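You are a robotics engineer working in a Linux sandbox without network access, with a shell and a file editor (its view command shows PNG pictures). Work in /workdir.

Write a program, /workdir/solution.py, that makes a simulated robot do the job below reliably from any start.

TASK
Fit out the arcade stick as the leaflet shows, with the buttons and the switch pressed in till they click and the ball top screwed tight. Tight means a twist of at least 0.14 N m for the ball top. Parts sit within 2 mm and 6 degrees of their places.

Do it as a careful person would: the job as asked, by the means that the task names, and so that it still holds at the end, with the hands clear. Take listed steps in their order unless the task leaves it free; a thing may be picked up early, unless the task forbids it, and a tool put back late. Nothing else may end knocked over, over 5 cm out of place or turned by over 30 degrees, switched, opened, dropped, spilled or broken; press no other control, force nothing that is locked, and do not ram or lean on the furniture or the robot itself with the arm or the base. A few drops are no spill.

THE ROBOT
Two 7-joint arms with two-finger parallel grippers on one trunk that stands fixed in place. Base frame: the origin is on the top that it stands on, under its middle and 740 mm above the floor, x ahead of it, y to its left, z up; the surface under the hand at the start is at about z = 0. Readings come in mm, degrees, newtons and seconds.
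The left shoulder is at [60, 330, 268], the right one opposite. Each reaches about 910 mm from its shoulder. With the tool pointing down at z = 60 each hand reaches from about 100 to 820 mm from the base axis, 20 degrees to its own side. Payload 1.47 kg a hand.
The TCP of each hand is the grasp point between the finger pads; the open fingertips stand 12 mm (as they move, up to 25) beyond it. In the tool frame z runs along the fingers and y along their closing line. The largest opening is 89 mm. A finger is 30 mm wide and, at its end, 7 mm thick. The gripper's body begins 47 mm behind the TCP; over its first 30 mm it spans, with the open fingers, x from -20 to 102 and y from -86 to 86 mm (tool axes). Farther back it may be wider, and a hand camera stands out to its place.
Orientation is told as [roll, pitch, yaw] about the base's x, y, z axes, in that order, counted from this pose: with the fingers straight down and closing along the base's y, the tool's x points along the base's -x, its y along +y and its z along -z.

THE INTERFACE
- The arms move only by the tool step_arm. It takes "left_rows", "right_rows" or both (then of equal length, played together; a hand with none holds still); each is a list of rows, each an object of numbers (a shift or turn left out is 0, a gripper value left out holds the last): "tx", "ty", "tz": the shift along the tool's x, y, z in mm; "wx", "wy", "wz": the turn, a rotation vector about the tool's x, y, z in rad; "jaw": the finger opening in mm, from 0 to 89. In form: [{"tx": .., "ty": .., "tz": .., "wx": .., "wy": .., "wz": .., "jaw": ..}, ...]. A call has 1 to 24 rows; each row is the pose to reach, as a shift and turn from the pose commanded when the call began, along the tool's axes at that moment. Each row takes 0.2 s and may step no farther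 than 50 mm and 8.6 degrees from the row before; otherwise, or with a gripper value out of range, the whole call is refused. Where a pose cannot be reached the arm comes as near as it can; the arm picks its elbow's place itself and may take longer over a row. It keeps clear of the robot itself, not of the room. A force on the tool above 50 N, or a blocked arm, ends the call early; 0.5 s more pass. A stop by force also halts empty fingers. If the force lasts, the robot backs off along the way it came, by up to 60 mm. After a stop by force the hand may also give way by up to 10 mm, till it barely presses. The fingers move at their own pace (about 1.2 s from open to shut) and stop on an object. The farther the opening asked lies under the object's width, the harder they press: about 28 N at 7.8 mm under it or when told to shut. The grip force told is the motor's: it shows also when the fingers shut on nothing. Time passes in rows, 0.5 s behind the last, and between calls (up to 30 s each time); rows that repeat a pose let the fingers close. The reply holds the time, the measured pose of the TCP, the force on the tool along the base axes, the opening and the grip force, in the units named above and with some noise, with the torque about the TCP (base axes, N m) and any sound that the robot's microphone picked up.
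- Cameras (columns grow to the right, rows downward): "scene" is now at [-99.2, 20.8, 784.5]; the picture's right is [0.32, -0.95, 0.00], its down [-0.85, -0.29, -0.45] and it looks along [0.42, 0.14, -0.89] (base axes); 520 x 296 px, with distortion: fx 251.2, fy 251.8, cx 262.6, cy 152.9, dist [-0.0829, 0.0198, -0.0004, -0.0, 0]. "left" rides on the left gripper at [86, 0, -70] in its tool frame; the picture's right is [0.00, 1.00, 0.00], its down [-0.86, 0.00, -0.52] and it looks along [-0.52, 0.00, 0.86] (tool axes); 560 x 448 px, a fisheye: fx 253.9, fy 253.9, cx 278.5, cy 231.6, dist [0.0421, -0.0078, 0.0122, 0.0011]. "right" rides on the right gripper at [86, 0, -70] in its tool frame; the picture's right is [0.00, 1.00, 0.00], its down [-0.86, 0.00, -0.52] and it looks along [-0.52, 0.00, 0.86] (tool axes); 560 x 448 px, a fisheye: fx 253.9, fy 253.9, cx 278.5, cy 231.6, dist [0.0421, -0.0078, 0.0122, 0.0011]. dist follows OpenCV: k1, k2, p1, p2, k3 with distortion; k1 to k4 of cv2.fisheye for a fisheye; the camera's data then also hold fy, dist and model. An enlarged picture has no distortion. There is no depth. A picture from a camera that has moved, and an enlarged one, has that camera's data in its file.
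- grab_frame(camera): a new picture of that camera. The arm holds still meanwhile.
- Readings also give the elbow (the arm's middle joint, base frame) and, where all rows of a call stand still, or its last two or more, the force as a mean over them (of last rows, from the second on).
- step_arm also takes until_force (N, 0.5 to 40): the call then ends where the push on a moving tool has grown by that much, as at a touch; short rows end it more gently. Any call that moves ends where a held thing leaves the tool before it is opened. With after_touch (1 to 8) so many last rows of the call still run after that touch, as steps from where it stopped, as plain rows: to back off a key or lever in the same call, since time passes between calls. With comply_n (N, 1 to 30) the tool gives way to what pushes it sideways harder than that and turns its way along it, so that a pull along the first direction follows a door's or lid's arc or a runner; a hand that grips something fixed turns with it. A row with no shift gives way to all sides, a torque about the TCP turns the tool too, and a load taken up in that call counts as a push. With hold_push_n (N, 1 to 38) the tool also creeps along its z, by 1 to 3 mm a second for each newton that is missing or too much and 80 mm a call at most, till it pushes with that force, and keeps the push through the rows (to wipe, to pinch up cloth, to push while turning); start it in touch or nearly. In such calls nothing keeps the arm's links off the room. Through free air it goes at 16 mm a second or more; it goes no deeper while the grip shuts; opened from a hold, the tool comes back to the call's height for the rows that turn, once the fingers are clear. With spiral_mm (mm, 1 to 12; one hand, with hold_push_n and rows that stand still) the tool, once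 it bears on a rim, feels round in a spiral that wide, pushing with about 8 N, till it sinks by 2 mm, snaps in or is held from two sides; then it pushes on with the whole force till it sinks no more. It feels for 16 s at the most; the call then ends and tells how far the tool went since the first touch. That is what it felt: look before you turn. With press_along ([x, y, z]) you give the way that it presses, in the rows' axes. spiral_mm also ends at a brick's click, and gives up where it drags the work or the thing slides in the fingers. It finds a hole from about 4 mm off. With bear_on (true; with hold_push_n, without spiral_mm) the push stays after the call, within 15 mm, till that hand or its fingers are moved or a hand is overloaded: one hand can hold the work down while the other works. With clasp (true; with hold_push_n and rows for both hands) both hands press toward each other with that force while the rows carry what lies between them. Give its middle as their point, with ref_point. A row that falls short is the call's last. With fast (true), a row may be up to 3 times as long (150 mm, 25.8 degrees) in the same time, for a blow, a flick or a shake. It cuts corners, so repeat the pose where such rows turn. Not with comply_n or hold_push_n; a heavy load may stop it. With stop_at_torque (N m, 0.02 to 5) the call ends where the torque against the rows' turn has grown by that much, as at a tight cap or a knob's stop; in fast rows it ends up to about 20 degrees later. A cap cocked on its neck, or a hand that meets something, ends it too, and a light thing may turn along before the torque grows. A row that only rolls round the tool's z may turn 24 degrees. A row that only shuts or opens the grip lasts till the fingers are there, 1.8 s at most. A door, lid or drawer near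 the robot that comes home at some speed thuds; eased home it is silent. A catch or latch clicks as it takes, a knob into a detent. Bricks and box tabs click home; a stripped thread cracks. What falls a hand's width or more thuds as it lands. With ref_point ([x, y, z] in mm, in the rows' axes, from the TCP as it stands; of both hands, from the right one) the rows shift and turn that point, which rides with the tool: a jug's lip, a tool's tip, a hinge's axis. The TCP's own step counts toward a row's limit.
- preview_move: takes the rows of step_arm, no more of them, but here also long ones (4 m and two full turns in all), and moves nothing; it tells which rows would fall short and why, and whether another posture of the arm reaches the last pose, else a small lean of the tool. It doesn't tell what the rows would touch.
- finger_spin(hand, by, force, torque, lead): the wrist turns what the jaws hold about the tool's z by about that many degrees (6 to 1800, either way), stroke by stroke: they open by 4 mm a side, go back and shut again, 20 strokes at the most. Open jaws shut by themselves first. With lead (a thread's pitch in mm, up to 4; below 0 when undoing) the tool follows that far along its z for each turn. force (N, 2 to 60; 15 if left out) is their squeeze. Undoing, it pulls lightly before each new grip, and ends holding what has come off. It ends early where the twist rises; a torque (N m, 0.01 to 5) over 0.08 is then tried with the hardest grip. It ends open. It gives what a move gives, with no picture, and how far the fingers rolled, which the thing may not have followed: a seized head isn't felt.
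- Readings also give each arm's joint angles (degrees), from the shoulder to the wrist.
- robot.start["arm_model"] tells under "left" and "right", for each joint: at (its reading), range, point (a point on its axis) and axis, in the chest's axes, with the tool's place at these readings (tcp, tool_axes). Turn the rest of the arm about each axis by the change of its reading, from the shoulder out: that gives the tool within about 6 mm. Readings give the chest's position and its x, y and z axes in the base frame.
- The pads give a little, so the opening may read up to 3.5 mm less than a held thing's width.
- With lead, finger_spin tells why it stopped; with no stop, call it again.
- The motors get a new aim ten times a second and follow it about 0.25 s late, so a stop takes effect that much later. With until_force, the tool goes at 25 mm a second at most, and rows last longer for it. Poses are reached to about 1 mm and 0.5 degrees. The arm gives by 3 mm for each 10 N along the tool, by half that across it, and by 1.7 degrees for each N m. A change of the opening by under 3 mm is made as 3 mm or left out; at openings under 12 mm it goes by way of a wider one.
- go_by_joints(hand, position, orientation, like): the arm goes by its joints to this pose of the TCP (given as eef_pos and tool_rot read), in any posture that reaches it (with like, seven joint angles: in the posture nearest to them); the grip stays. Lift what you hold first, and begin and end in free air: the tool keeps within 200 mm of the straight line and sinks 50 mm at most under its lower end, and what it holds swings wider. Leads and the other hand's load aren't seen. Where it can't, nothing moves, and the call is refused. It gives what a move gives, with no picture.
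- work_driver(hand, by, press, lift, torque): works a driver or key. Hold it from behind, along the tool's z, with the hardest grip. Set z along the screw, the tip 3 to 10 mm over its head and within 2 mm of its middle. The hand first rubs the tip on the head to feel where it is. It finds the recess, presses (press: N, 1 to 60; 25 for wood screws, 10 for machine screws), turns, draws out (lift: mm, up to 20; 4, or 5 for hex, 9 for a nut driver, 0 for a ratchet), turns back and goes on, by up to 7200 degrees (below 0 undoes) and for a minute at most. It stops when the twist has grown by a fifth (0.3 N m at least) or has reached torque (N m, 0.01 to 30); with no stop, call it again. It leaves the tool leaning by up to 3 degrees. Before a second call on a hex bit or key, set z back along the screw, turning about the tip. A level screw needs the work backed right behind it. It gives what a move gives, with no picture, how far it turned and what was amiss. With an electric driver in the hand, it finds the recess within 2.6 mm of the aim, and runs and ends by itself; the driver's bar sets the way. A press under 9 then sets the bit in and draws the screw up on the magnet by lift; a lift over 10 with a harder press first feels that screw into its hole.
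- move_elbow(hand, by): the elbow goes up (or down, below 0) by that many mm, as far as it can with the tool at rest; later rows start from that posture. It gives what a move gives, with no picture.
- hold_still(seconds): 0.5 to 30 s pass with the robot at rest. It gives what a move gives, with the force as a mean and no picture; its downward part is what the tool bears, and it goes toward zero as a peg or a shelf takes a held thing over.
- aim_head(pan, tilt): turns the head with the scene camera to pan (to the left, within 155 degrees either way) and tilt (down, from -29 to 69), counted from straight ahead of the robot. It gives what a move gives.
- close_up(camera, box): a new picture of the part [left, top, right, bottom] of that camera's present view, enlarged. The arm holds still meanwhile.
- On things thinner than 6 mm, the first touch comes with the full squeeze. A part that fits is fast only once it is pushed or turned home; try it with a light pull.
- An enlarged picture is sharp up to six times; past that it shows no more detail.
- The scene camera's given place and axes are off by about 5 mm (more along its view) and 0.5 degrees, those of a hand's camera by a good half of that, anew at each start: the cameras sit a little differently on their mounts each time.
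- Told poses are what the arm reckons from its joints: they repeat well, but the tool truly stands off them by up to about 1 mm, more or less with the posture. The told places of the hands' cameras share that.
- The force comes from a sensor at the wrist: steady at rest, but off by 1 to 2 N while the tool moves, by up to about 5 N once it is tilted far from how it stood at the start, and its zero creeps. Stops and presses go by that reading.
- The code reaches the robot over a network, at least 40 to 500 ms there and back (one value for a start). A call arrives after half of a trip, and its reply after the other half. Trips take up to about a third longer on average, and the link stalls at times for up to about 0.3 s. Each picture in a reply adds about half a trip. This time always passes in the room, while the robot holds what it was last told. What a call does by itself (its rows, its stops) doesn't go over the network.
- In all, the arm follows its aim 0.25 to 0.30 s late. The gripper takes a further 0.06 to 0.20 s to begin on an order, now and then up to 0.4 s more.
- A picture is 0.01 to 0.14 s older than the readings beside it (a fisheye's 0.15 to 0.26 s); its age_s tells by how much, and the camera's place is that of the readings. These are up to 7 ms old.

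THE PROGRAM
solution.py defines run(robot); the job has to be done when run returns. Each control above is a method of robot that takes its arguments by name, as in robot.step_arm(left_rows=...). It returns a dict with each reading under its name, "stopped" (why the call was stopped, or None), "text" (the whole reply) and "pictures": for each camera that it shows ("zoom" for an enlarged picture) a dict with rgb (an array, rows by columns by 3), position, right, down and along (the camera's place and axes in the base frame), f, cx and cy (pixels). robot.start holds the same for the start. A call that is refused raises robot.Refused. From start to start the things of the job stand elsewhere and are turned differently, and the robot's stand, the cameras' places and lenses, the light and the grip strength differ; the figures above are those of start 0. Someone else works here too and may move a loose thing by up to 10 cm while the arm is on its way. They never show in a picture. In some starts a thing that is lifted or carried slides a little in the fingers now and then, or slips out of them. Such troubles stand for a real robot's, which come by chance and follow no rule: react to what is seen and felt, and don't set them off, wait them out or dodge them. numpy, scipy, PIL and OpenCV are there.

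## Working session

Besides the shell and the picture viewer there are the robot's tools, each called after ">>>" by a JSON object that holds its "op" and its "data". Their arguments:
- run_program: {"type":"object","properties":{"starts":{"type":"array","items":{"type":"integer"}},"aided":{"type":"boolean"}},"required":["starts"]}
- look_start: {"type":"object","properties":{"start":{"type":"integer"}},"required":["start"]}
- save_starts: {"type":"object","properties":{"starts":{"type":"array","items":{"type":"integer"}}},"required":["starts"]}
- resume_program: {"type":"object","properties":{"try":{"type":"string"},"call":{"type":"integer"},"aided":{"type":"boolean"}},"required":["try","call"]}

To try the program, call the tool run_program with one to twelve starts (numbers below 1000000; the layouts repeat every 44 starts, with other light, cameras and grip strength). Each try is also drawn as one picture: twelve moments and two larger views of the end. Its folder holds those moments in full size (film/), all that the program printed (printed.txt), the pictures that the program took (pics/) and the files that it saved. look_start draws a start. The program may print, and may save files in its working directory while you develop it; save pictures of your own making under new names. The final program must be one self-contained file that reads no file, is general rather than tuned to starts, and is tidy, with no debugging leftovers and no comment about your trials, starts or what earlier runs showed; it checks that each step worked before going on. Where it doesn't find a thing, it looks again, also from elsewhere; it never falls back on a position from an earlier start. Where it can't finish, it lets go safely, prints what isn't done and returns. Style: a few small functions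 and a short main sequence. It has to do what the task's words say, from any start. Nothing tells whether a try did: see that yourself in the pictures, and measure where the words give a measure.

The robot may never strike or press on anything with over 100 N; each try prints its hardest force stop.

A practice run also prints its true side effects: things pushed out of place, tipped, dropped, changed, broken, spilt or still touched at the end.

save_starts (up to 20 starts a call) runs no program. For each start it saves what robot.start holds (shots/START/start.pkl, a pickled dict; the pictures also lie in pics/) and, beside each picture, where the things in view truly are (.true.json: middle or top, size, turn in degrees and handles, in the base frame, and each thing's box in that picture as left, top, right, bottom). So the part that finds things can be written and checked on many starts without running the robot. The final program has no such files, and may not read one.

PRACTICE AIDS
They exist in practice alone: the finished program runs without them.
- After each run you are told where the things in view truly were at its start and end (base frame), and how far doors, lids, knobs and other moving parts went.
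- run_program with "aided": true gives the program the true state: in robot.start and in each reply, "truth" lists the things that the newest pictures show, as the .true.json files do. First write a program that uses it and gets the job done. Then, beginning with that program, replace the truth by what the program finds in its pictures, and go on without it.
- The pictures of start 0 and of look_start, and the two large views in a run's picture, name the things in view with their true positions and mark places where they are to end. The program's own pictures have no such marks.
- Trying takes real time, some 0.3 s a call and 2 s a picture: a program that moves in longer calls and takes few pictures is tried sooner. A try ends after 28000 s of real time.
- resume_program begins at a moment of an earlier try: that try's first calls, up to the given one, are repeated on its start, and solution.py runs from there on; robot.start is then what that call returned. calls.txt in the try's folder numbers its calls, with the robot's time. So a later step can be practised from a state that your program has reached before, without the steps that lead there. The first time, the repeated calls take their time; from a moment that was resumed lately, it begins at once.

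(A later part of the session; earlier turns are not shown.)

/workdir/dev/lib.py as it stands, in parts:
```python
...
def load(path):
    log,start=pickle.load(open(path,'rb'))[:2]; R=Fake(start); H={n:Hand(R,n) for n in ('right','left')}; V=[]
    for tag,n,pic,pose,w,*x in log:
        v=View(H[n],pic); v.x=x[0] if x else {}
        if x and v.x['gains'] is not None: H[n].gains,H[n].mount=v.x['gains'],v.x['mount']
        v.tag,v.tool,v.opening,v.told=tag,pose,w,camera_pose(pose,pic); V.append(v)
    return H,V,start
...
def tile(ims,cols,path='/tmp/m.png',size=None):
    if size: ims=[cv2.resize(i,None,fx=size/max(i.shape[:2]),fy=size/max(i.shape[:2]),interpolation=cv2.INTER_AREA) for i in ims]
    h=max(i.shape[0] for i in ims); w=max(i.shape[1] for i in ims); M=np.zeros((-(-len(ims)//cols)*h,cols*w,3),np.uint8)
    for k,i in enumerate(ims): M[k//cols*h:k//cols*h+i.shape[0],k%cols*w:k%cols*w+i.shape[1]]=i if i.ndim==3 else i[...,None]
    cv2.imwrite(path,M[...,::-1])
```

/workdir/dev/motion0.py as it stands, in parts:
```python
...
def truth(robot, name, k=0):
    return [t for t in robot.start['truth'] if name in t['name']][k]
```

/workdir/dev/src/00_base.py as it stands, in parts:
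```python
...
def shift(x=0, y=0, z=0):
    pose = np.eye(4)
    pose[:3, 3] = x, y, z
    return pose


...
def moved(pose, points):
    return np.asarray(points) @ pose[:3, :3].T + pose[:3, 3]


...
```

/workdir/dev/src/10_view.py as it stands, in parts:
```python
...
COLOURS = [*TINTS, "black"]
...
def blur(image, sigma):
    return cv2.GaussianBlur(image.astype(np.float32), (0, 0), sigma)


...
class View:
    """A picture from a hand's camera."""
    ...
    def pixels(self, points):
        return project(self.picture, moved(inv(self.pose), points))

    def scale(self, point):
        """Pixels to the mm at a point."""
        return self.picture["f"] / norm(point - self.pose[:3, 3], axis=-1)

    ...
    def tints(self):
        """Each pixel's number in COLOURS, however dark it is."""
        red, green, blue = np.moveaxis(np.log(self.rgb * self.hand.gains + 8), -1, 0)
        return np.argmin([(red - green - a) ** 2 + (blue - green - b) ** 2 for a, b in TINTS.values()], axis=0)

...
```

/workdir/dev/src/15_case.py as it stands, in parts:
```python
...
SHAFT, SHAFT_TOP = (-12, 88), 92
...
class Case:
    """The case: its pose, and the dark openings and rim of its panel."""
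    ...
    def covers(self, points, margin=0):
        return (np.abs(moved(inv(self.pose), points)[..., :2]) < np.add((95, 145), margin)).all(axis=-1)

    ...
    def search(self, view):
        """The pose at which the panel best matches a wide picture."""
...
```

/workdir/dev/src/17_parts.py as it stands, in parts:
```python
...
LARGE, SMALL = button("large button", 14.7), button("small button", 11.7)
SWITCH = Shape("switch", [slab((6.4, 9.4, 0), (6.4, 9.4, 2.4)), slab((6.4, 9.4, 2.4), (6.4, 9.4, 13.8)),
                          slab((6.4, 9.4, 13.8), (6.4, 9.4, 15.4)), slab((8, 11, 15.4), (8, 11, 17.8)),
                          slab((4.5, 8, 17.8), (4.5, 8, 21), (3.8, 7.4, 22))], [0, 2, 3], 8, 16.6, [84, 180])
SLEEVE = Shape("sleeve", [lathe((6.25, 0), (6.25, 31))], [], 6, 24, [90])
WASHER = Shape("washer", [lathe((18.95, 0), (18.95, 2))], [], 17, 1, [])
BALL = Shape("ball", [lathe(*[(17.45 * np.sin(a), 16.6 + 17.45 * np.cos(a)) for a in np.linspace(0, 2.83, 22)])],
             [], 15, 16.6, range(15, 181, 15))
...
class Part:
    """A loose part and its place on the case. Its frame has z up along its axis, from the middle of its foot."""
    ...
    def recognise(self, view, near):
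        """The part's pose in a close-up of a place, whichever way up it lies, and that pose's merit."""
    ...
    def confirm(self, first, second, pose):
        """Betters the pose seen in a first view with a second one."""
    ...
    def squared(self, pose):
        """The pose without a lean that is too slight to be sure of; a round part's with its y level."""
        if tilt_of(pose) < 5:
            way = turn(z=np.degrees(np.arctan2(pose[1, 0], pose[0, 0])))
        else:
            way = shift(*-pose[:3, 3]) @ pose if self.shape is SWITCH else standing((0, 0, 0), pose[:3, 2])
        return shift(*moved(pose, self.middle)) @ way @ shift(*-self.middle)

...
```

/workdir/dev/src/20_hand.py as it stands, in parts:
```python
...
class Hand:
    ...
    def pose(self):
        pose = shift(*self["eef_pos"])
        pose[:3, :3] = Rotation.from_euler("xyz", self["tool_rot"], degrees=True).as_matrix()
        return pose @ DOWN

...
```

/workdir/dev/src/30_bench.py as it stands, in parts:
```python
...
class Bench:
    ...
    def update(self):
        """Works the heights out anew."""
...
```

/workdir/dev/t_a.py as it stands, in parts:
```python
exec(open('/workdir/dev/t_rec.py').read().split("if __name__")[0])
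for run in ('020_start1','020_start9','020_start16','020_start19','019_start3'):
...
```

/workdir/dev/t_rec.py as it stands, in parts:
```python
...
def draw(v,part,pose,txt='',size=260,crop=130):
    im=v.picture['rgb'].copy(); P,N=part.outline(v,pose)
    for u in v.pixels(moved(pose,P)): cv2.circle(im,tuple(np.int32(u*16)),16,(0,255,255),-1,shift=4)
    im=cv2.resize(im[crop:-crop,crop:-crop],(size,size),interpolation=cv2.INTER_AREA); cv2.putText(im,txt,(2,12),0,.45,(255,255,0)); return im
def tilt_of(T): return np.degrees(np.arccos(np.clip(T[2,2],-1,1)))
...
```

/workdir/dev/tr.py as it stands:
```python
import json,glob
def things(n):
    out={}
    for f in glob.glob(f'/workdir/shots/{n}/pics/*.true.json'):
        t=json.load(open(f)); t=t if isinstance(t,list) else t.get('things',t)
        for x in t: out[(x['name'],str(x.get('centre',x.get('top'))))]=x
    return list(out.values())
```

View /tmp/m2.png

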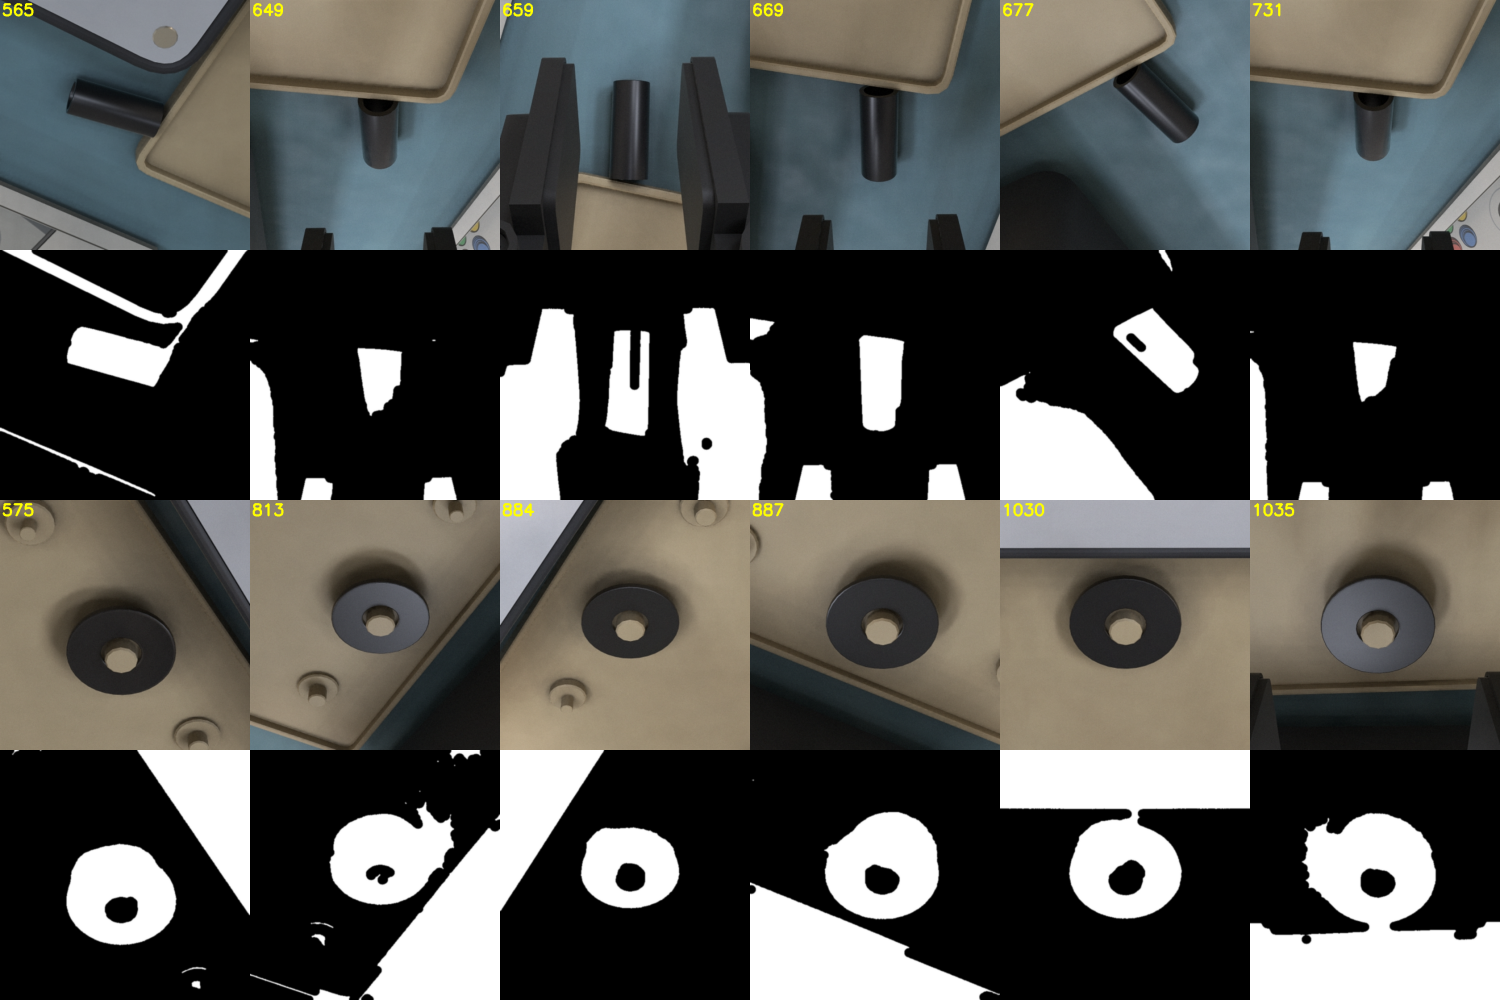

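```bash
cd /workdir; cat > dev/t_set.py <<'E'
# builds /tmp/set.pkl: close-ups of loose parts with truth. items: dict(run,n,view data,part,truth or None,kind)
exec(open('/workdir/dev/lib.py').read())
NAMES={x.name:x for x in (LARGE,SMALL,SWITCH,SLEEVE,WASHER,BALL)}
TR={'large button':'large arcade button','small button':'small arcade button','switch':'rocker switch','sleeve':'shaft sleeve','washer':'dust washer','ball':'ball top'}
def items(pattern):
    for path in sorted(glob.glob(f'/workdir/runs/{pattern}/views.pkl')):
        H,V,s=load(path); prev=None
        for v in V:
            if v.picture.get('model')=='fisheye' or not v.x or v.x['part']=='None' or v.x['hold'] is not None or not v.x['truth']: continue
            col,name=v.x['part'][4:].split(' ',1); v.hand.mount=v.x['mount']; v.hand.gains=v.x['gains']
            if v.pose[2,2]>-0.25 : continue
            best=None
            for t in v.x['truth']:
                if t.get('name')!=TR[name] or 'centre' not in t: continue
                c=np.array(t['centre'],float); u=v.pixels(c); d=norm(u-np.divide(v.rgb.shape[1::-1],2))/v.scale(c)
                if d<28 and c[2]<80 and (best is None or d<best[0]):
                    if 'button' in name:
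                        x,y=u.astype(int); L=v.tints[max(y-40,0):y+40,max(x-40,0):x+40].ravel(); seen=COLOURS[np.bincount(L).argmax()]
                        if (seen in('tray','white','table'))!=(col=='white') or col!='white' and seen!=col: continue
                    best=d,t
            case=v.x['case']; t=best and best[1]
            if t and name in('sleeve','washer','ball') and norm(moved(case,(*SHAFT,0))[:2]-t['centre'][:2])<3: continue
            pic=dict(v.picture,rgb=cv2.imencode('.png',v.picture['rgb'])[1])
            yield dict(run=path.split('/')[-2],n=v.tag[1],hand=v.hand.name,pic=pic,tool=v.tool,w=v.opening,mount=v.x['mount'],gains=v.x['gains'],case=case,shape=name,colour=col,truth=t,eye=v.hand.eye)
if __name__=='__main__':
    import os
    S=pickle.load(open('/workdir/dev/set.pkl','rb')) if os.path.exists('/workdir/dev/set.pkl') else []
    for pat in sys.argv[1:]:
        new=list(items(pat+'_start*')); runs={i['run'] for i in new}; S=[i for i in S if i['run'] not in runs]+new
    pickle.dump(S,open('/workdir/dev/set.pkl','wb'))
    from collections import Counter
    print(sorted(Counter((i['shape'],i['colour']=='white',bool(i['truth']),i['w']>60) for i in S).items())); print(next(i['truth'] for i in S if i['truth'] and i['shape']=='sleeve'))
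E
python dev/t_set.py 020 021 022; du -sh dev/set.pkl; df -h /workdir | tail -1; du -sh runs
```

```text
[(('ball', False, False, True), 28), (('ball', False, True, False), 19), (('ball', False, True, True), 19), (('large button', False, False, True), 5), (('large button', False, True, False), 46), (('large button', False, True, True), 50), (('sleeve', False, False, False), 1), (('sleeve', False, False, True), 36), (('sleeve', False, True, False), 33), (('sleeve', False, True, True), 40), (('small button', False, True, False), 6), (('small button', False, True, True), 7), (('small button', True, False, True), 2), (('small button', True, True, False), 22), (('small button', True, True, True), 33), (('switch', False, False, False), 1), (('switch', False, False, True), 2), (('switch', False, True, False), 45), (('switch', False, True, True), 46), (('washer', False, False, True), 32), (('washer', False, True, False), 12), (('washer', False, True, True), 15)]
{'name': 'shaft sleeve', 'centre': [347.0, 313.0, 6.0], 'size': [13.0, 13.0, 31.0], 'yaw': 0.0, 'tilt': 90, 'foot_top_z': [-2.0, 14.0]}
175M	dev/set.pkl
/dev/vda        252G  4.1G   78G   6% /
2.5G	runs
```

```bash
cd /workdir; cat > dev/t_eval.py <<'E'
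# t_eval.py shapes(comma) [runpattern]: recognition regression
import os; os.environ['OMP_NUM_THREADS']='1'; os.environ['OPENBLAS_NUM_THREADS']='1'
exec(open('/workdir/dev/t_rec.py').read().split("if __name__")[0])
cv2.setNumThreads(1)
import re
from multiprocessing import Pool
NAMES={x.name:x for x in (LARGE,SMALL,SWITCH,SLEEVE,WASHER,BALL)}
class H0:
    def __getitem__(s,k): return s.w
def view(i):
    h=H0(); h.pose,h.w,h.mount,h.gains,h.eye,h.name=i['tool'],i['w'],i['mount'],i['gains'],i['eye'],i['hand']
    v=View(h,dict(i['pic'],rgb=cv2.imdecode(i['pic']['rgb'],1))); return v
def errs(p,pose,t):
    if pose is None: return np.inf,np.inf
    tl=tilt_of(pose); d=min(abs(tl-t['tilt']),abs(180-tl-t['tilt']) if p.shape is SLEEVE or p.shape is WASHER else 999)
    return norm(moved(pose,p.middle)-t['centre']),0 if p.shape is BALL else d
def aim(v,z):
    ray=v.pose[:3,:3]@[(v.rgb.shape[1]/2-v.picture['cx'])/v.picture['f'],(v.rgb.shape[0]/2-v.picture['cy'])/v.picture['f'],1]; o=v.pose[:3,3]
    return o+ray*(z-o[2])/ray[2]
def near_of(i,v,p):
    t=i['truth']; c=Case(); c.pose=i['case']; rng=np.random.default_rng(i['n'])
    if t: return np.r_[t['centre'][:2]+rng.normal(0,3,2),55 if t['centre'][2]>45 else 12 if p.shape is WASHER and t['centre'][2]>10 else 2]
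    q=aim(v,14)*(1,1,0)+(0,0,2); r=aim(v,69)*(1,1,0)+(0,0,55); return r if c.covers(r) else q
def one(k):
    i=S[k]; p=Part(NAMES[i['shape']],i['colour'],None); v=view(i); t=i['truth']; out=dict(k=k); t0=time.time()
    if i['w']<60: return None
    pose,m=p.recognise(v,near_of(i,v,p)); out.update(merit=m,pose=pose,time=time.time()-t0)
    if t:
        out['err']=errs(p,pose,t); j=S[k+1] if k+1<len(S) else None
        if j and j['run']==i['run'] and j['w']<60 and j['truth'] and norm(np.subtract(j['truth']['centre'],t['centre']))<2 and j['shape']==i['shape'] and out['err'][0]<8 and out['err'][1]<15:
            try: q=p.confirm(v,view(j),p.squared(pose)); out['conf']=errs(p,q,t); out['q']=q
            except Trouble: out['conf']=(np.inf,np.inf); out['q']=p.squared(pose)
    return out
S=pickle.load(open('/workdir/dev/set.pkl','rb'))
if __name__=='__main__':
    want=sys.argv[1].split(','); pat=sys.argv[2] if len(sys.argv)>2 else ''
    ks=[k for k,i in enumerate(S) if (i['shape'].split()[0] in want or i['colour']=='white' and 'white' in want) and re.search(pat,i['run'])]
    with Pool(2) as P: R=[r for r in P.map(one,ks,4) if r]
    ims=[]
    for sh in sorted({(S[r['k']]['shape'],S[r['k']]['colour']=='white') for r in R}):
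        A=[r for r in R if (S[r['k']]['shape'],S[r['k']]['colour']=='white')==sh]; pos=[r for r in A if 'err' in r]; neg=[r for r in A if 'err' not in r]; C=[r for r in pos if 'conf' in r]
        q=lambda x,ps=(10,50,90): np.percentile(np.nan_to_num(x,posinf=99),ps).round(2) if len(x) else []
        bad=[r for r in pos if r['merit']<0.72 or r['err'][0]>6 or r['err'][1]>12]; fp=[r for r in neg if r['merit']>0.55]; cb=[r for r in C if r['conf'][0]>2.5 or r['conf'][1]>5]
        print(sh,f'pos {len(pos)} bad {len(bad)} merit',q([r['merit'] for r in pos]),'err',q([r['err'][0] for r in pos],(50,90)),q([r['err'][1] for r in pos],(50,90)),f'| neg {len(neg)}',np.sort([r['merit'] for r in neg])[-4:],f'| conf {len(C)} bad {len(cb)}',q([r['conf'][0] for r in C],(50,90)),q([r['conf'][1] for r in C],(50,90)),'t %.1f'%np.mean([r['time'] for r in A]))
        for r,kind in [(r,'P') for r in bad]+[(r,'N') for r in fp if sh[0]!='ball']+[(r,'C') for r in cb]:
            k=r['k']+(kind=='C'); i=S[k]; p=Part(NAMES[i['shape']],i['colour'],None); v=view(i); pose=r['q'] if kind=='C' else r['pose']
            txt=f"{kind}{k} "+('%.1f %.0f'%r['conf'] if kind=='C' else '%.2f'%r['merit']+(' %.1f %.0f'%r['err'] if kind=='P' else ''))
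            ims.append(draw(v,p,shift(z=-999) if pose is None else pose,txt,210,40))
    if ims: tile(ims[:35],7)
E
time python dev/t_eval.py sleeve,washer,white,switch
```

```text
('sleeve', False) pos 40 bad 7 merit [0.65 0.87 1.  ] err [1.49 5.19] [1.76 6.74] | neg 36 [0.6  0.64 0.65 0.66] | conf 33 bad 7 [ 0.95 99.  ] [ 1.13 99.  ] t 0.3
('small button', True) pos 33 bad 11 merit [0.3  0.84 0.99] err [ 1.49 22.01] [ 1.27 15.11] | neg 2 [0.   0.27] | conf 22 bad 8 [ 1.07 99.  ] [ 1.41 99.  ] t 0.5
('switch', False) pos 46 bad 2 merit [0.78 0.89 0.94] err [1.51 3.09] [0.53 1.39] | neg 2 [0 0] | conf 45 bad 0 [0.94 1.53] [0.44 1.27] t 0.8
('washer', False) pos 15 bad 3 merit [0.26 0.79 0.9 ] err [ 2.01 20.39] [ 2.81 12.5 ] | neg 32 [0.11 0.12 0.13 0.16] | conf 12 bad 1 [0.97 1.35] [2.15 4.  ] t 0.1
real	1m2.287s
user	1m55.744s
sys	0m5.249s
```

View /tmp/m.png

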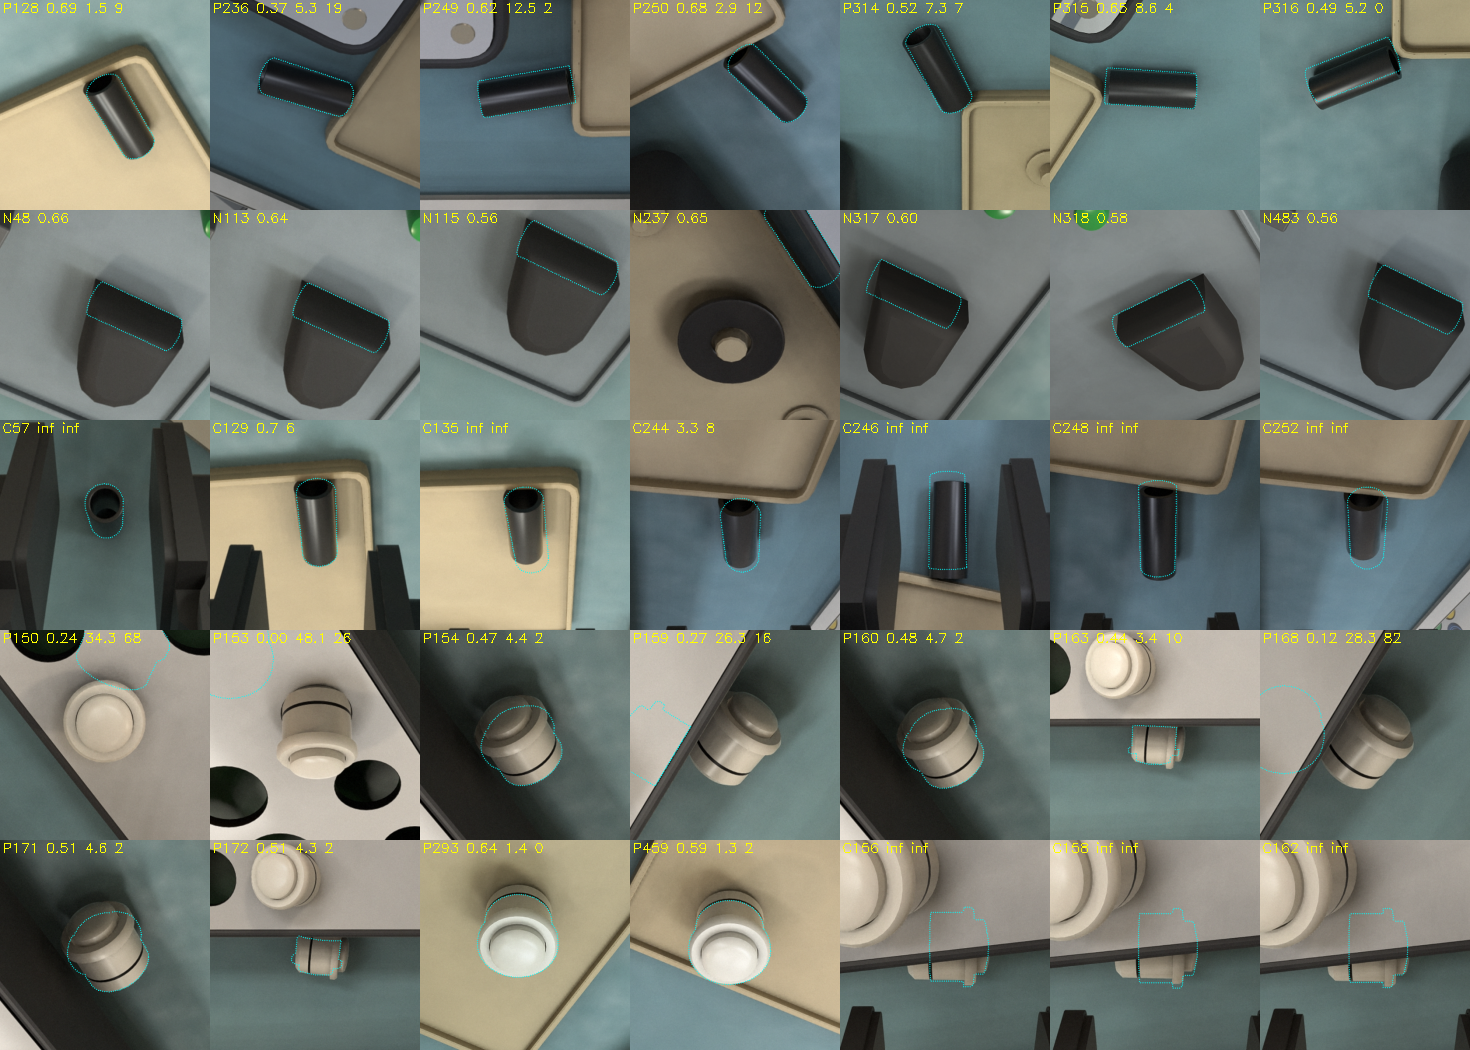

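```bash
cd /workdir; cat > /tmp/a.py <<'E'
exec(open('/workdir/dev/t_eval.py').read().split("if __name__=='__main__':\n    want")[0])
ims=[]
def feat(v):
    r,g,b=np.moveaxis(np.log(blur(v.rgb*v.hand.gains,1.5)+float(sys.argv[1])),-1,0); return r-g,b-g
for k in (128,135,236,249,314,316,113,244,150,153,154,159,293,459):
    v=view(S[k]); a,b=feat(v)
    chroma=np.dstack([128+400*a,128-250*a-250*b,128+400*b]).clip(0,255).astype(np.uint8)
    ims.append((v.picture['rgb'][60:-60,60:-60],chroma[60:-60,60:-60]))
tile([x[0] for x in ims[:7]]+[x[1] for x in ims[:7]]+[x[0] for x in ims[7:]]+[x[1] for x in ims[7:]],7,size=210)
E
python /tmp/a.py 2
```

```text
(no output)
```

View /tmp/m.png

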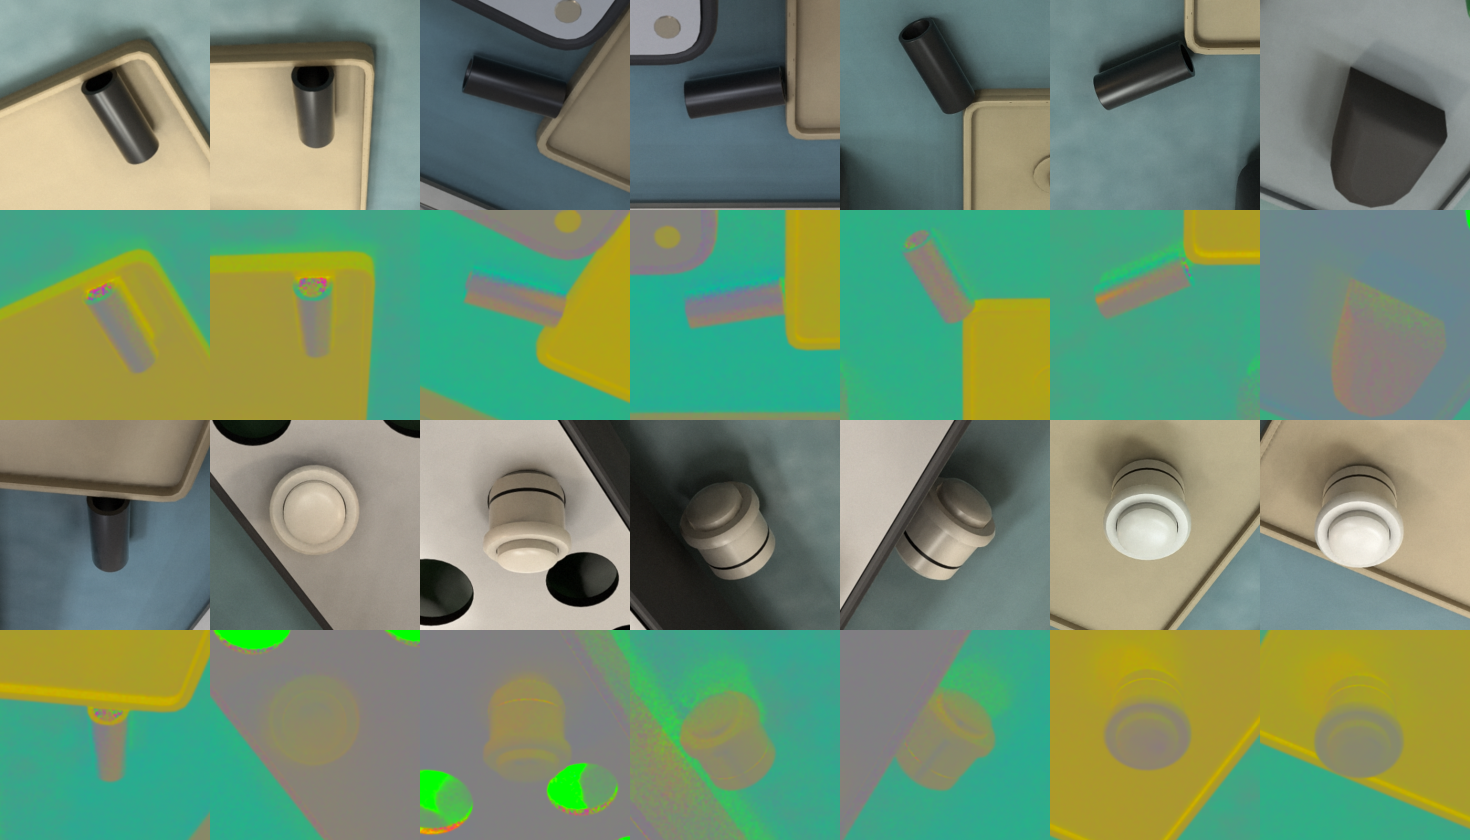

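```bash
cd /workdir && ls dev dev/src && wc -l dev/src/*.py && cat dev/src/00_base.py dev/src/10_view.py dev/src/15_case.py
```

```text
dev:
an.py
build.sh
ed.py
geo.py
kin0.py
lg.sh
lib.py
mont.py
motion0.py
pp.sh
set.pkl
src
t_a.py
t_b.py
t_dims.py
t_eval.py
t_log.py
t_map.py
t_mask.py
t_plan.py
t_raw.py
t_rec.py
t_set.py
t_show.py
t_spots.py
tr.py
x_cfg.py
x_data.py
x_dbg.py
x_dead.py
x_ids.py
x_survey.py

dev/src:
00_base.py
10_view.py
15_case.py
17_parts.py
20_hand.py
30_bench.py
40_route.py
50_find.py
60_move.py
70_fit.py
   71 dev/src/00_base.py
  149 dev/src/10_view.py
   90 dev/src/15_case.py
  163 dev/src/17_parts.py
  183 dev/src/20_hand.py
  105 dev/src/30_bench.py
   88 dev/src/40_route.py
   92 dev/src/50_find.py
  191 dev/src/60_move.py
  211 dev/src/70_fit.py
 1343 total
"""Fits out the arcade stick as its leaflet shows.

Lengths are in mm and angles in degrees. A pose is a 4 x 4 matrix in the base frame.
"""
import itertools
from collections import namedtuple
from functools import cached_property, lru_cache

import cv2
import numpy as np
from numpy.linalg import inv, norm
from scipy.spatial.transform import Rotation


class Trouble(Exception):
    """A step did not go as planned."""


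class NoWay(Trouble):
    """An arm cannot get to where it should go."""


class Lost(Exception):
    """A thing cannot be found."""


# ---------------------------------------------------------------- geometry

def shift(x=0, y=0, z=0):
    pose = np.eye(4)
    pose[:3, 3] = x, y, z
    return pose


def turn(x=0, y=0, z=0):
    pose = np.eye(4)
    pose[:3, :3] = Rotation.from_rotvec([x, y, z], degrees=True).as_matrix()
    return pose


def moved(pose, points):
    return np.asarray(points) @ pose[:3, :3].T + pose[:3, 3]


def spin_of(pose):
    """The pose's turn as a rotation vector."""
    return Rotation.from_matrix(pose[:3, :3]).as_rotvec(degrees=True)


def tilt_of(pose):
    """How far the pose's z leans from straight up."""
    return np.degrees(np.arccos(np.clip(pose[2, 2], -1, 1)))


def standing(point, axis):
    """The pose at a point with its z along an axis and its y level."""
    x, y, z = axis
    return shift(*point) @ turn(z=np.degrees(np.arctan2(y, x))) @ turn(y=np.degrees(np.arctan2(np.hypot(x, y), z)))


def box(xs, ys, zs):
    return np.array(list(itertools.product(xs, ys, zs)), float)


def lathe(*profile, count=48):
    """Points on the rings (radius, height) of a round piece."""
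    angles = np.linspace(0, 2 * np.pi, count, endpoint=False)
    return np.array([(r * np.cos(a), r * np.sin(a), z) for r, z in profile for a in angles])


DOWN = turn(y=180)


# ---------------------------------------------------------------- pictures

# Each colour as (log red / green, log blue / green), once the table's colour is balanced to TABLE_RGB.
TINTS = {"table": (-0.18, 0.02), "tray": (0.15, -0.29), "white": (0.03, -0.05), "blue": (-0.38, 0.45),
         "purple": (0.28, 0.3), "red": (0.8, -0.1), "orange": (0.62, -0.68), "yellow": (0.18, -0.85),
         "green": (-0.55, -0.45)}
COLOURS = [*TINTS, "black"]
TABLE_RGB = np.array([0.83, 1, 1.015])
CAMERA = (86, 0, -70)


def camera_pose(tool, picture):
    """The camera's axes as the picture tells them; its place is reckoned from the tool's, so that the two agree."""
    pose = shift(*moved(tool, CAMERA))
    pose[:3, :3] = np.transpose([picture[key] for key in ("right", "down", "along")])
    return pose


def project(lens, points):
    """Array positions (column, row) of points given in the camera's frame."""
    x, y, z = np.moveaxis(points, -1, 0)
    scale = 1 / np.maximum(z, 1e-3)
    if lens.get("model") == "fisheye":
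        radius = np.hypot(x, y) + 1e-9
        angle = np.minimum(np.arctan2(radius, z), 1.5)
        scale = angle * np.polyval([*lens["dist"][::-1], 1], angle ** 2) / radius
    return np.stack([lens["f"] * x * scale + lens["cx"], lens.get("fy", lens["f"]) * y * scale + lens["cy"]], -1) - 0.5


def sample(image, pixels):
    return cv2.remap(image, pixels.astype(np.float32), None, cv2.INTER_LINEAR)


def blur(image, sigma):
    return cv2.GaussianBlur(image.astype(np.float32), (0, 0), sigma)


def white_balance(views):
    """Gains that give the table its standard colour in these pictures."""
    rgb = np.concatenate([view.rgb.reshape(-1, 3) for view in views])
    rgb = rgb[rgb[:, 1] > 60]
    red, _, blue = ratios = (rgb / rgb[:, 1:2]).T
    return TABLE_RGB / np.median(ratios[:, (red > 0.55) & (red < 0.92) & (abs(blue - 1) < 0.25)], axis=1)


class View:
    """A picture from a hand's camera."""

    def __init__(self, hand, picture):
        self.hand, self.picture, self.told = hand, picture, camera_pose(hand.pose, picture)
        self.rgb, self.opening, self.hiding = blur(picture["rgb"], 0.7), hand["grip_width"], []

    @property
    def pose(self):
        return self.told @ self.hand.mount

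    def pixels(self, points):
        return project(self.picture, moved(inv(self.pose), points))

    def scale(self, point):
        """Pixels to the mm at a point."""
        return self.picture["f"] / norm(point - self.pose[:3, 3], axis=-1)

    @cached_property
    def tints(self):
        """Each pixel's number in COLOURS, however dark it is."""
        red, green, blue = np.moveaxis(np.log(self.rgb * self.hand.gains + 8), -1, 0)
        return np.argmin([(red - green - a) ** 2 + (blue - green - b) ** 2 for a, b in TINTS.values()], axis=0)

    @cached_property
    def labels(self):
        """The same, with black for what is dark and dull."""
        value = self.rgb.max(axis=2)
        dull = self.rgb.min(axis=2) > 0.6 * value - 10
        return np.where(dull & (value < 0.42 * np.percentile(value, 75)), COLOURS.index("black"), self.tints)

    @cached_property
    def in_sight(self):
        """1 where the picture shows the room, 0 where it shows the gripper or nothing."""
        sight = np.ones(self.rgb.shape[:2], np.float32)
        body = box(np.linspace(-20, 20, 5), np.linspace(-90, 90, 9), (-45, -70))
        for piece in [body, *fingers(self.opening), *self.hiding]:
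            pixels = project(self.picture, moved(inv(self.hand.eye @ self.hand.mount), piece))
            cv2.fillConvexPoly(sight, cv2.convexHull(np.clip(pixels, -1e4, 1e4).astype(np.int32)), 0)
        rows, columns = np.indices(sight.shape)
        sight[np.hypot(columns - self.picture["cx"], rows - self.picture["cy"]) > 1.1 * self.picture["f"]] = 0
        return cv2.erode(sight, np.ones((9, 9)), borderValue=0)

    def shows(self, pixels):
        return sample(self.in_sight, np.reshape(pixels, (1, -1, 2)))[0] > 0.5


def trace(view, mask, pixels, normals, reach):
    """Seeks, along each normal, the sharp edge where the mask ends; gives the places and which were found."""
    steps = np.arange(-reach - 2.5, reach + 2.6, 0.25)
    places = pixels[:, None] + steps[:, None] * normals[:, None]
    rgb, inside = sample(view.rgb, places), sample(mask, places)
    score = norm(rgb[:, 13:-7] - rgb[:, 7:-13], axis=2) * (1 - 0.5 * (steps[10:-10] / reach) ** 2)
    gate = inside[:, :-20] * (1 - 0.85 * inside[:, 20:])
    score *= cv2.dilate(gate, np.ones((1, 9)))
    best = score.argmax(axis=1)
    within = (np.abs(places - np.divide(mask.shape[::-1], 2)) < np.divide(mask.shape[::-1], 2) - 1).all(axis=(1, 2))
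    return places[np.arange(len(best)), best + 10], within & (score.max(axis=1) > 2)


def twist(values):
    return shift(*values[:3]) @ turn(*values[3:6])


def fit(thing, views, pose, spread, reaches, axes=None):
    """Moves a thing's pose till its outline lies on the edges in the views.

    spread tells how far each shift and turn (along axes) may be off; six more values free the camera's
    mount too. Gives the pose and the share of the outline that is borne out.
    """
    spread, mount = np.array(spread, float), views[0].hand.mount
    frame = np.eye(4) if axes is None else axes.copy()
    frame[:3, 3] = moved(pose, thing.middle)
    masks, values = [thing.mask(view) for view in views], np.zeros(len(spread))

    def placed(values):
        if len(values) > 6:
            views[0].hand.mount = mount @ twist((values * spread)[6:])
        return frame @ twist(values * spread) @ inv(frame) @ pose

    def misses(values):
        at = placed(values)
        return np.concatenate([((view.pixels(moved(at, points)) - edge) * normals).sum(axis=1)
                               for view, points, normals, edge in found])

    for reach in reaches:
        found, count = [], 0
        for view, mask in zip(views, masks):
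            at, scale = placed(values), view.scale(frame[:3, 3])
            points, normals = thing.outline(view, at)
            if len(points):
                edge, good = trace(view, mask, view.pixels(moved(at, points)), normals, max(reach * scale, 1.5))
                found.append((view, points[good], normals[good] / scale, edge[good]))
                count += len(points)
        if sum(len(points) for _, points, _, _ in found) < 10:
            return placed(values), 0
        for _ in range(4):
            miss = misses(values)
            slopes = np.array([misses(values + nudge) - miss for nudge in 0.01 * np.eye(len(values))]) / 0.01
            weighted = slopes * 6000 / count / (1 + (4 * miss / reach) ** 2)
            values = values - np.linalg.solve(weighted @ slopes.T + np.eye(len(values)), weighted @ miss + values)
    return placed(values), np.sum(np.abs(misses(values)) < reaches[-1] / 2) / count


# ---------------------------------------------------------------- the case

PANEL = 55
SHAFT, SHAFT_TOP = (-12, 88), 92
SLOT, SLOT_HALF = (66, 112), (7, 10)
SMALL_HOLES = [(68, -24), (68, -62), (68, -100)]
FAR_HOLES = [(6, -2), (20, -41), (20, -80), (14, -119)]
NEAR_HOLES = [(-35, -2), (-21, -41), (-21, -80), (-27, -119)]
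PLACES = [SLOT, *SMALL_HOLES, *FAR_HOLES, *NEAR_HOLES, SHAFT]


def circle(centre, radius):
    """Points round a dark disc on the panel, with their outward directions."""
    outward = lathe((1, 0), count=32)
    return np.c_[outward * radius + (*centre, PANEL), outward]


def oblong(centre, half, count=8):
    """The same for a dark oblong."""
    sides = np.array([p for s in (1, -1) for t in np.linspace(-0.8, 0.8, count) for p in ((s, t, 0), (t, s, 0))])
    return np.c_[sides * (*half, 0) + (*centre, PANEL), np.trunc(sides)]


class Case:
    """The case: its pose, and the dark openings and rim of its panel."""
    middle = (0, 0, PANEL)

    def __init__(self):
        self.pose = None
        self.openings = {hole: circle(hole, 12.1 if hole in SMALL_HOLES else 15.1)
                         for hole in SMALL_HOLES + FAR_HOLES + NEAR_HOLES}
        self.openings.update({SLOT: oblong(SLOT, SLOT_HALF), SHAFT: circle(SHAFT, 11)})

    def covers(self, points, margin=0):
        return (np.abs(moved(inv(self.pose), points)[..., :2]) < np.add((95, 145), margin)).all(axis=-1)

    def filled(self, or_dark=False):
        """The places that have their parts; with or_dark, the open ones too."""
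        return [moved(self.pose, (*place, PANEL)) for place in PLACES if or_dark or place not in self.openings]

    @staticmethod
    def mask(view):
        value = view.rgb.mean(axis=2)
        return (value < 0.6 * cv2.dilate(value, np.ones((7, 7)))).astype(np.float32)

    def outline(self, view, pose):
        rim = oblong((0, 0), (91.1, 141.3), 30) * (1, 1, 1, -1, -1, 1)
        points, outward = np.hsplit(np.vstack([rim, *self.openings.values()]), 2)
        pixels = view.pixels(moved(pose, points))
        normals = view.pixels(moved(pose, points + outward)) - pixels
        along = view.pixels(moved(pose, points + np.cross(outward, (0, 0, 1)))) - pixels
        along /= norm(along, axis=1, keepdims=True)
        normals -= along * (normals * along).sum(axis=1, keepdims=True)
        seen = view.shows(pixels)
        return points[seen], (normals / norm(normals, axis=1, keepdims=True))[seen]

    def search(self, view):
        """The pose at which the panel best matches a wide picture."""
        cell, cells = 4, np.moveaxis(np.mgrid[-100:700:4, -500:600:4, PANEL:PANEL + 1], 0, -1)[:, :, 0]
        plan = sample(blur(view.rgb.mean(axis=2), 0.7), view.pixels(cells))
        picture = np.full((360, 360), 0.4, np.float32)
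        picture[89:271, 39:321] = 1
        picture[97:115, 39:321] = 0.5
        for edge in self.openings.values():
            cv2.fillConvexPoly(picture, cv2.convexHull((edge[:, 1::-1] + 180).astype(np.int32)), 0)
        matches = []
        for yaw in range(-180, 180, 5):
            turned = cv2.warpAffine(picture, cv2.getRotationMatrix2D((180, 180), yaw, 1), (360, 360), borderValue=0.4)
            template = cv2.resize(turned, None, fx=1 / cell, fy=1 / cell, interpolation=cv2.INTER_AREA)
            _, score, _, (column, row) = cv2.minMaxLoc(cv2.matchTemplate(plan, template, cv2.TM_CCOEFF_NORMED))
            matches.append((score, shift(*(cells[row, column, :2] + 178)) @ turn(z=yaw)))
        return max(matches, key=lambda match: match[0])[1]

    def find(self, views):
        """Finds the case afresh in any of these wide pictures."""
        fits = [fit(self, [view], self.search(view), [5, 5, 3, 0.5, 0.5, 3], [8, 4, 2, 1.5]) for view in views]
        pose, share = max(fits, key=lambda result: result[1])
        if share < 0.55:
            raise Trouble("the case is not to be seen")
        self.pose = shift(*pose[:2, 3]) @ turn(z=spin_of(pose)[2])

    def follow(self, view):
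        """Measures the case anew from near by; tells how far it stands from where it stood."""
        before = self.pose
        self.pose, share = fit(self, [view], before, [3, 3, 0, 0, 0, 1], [5, 3, 1.5, 1])
        if share < 0.55:
            self.find([view])
        return norm((self.pose - before)[:2, 3])
```

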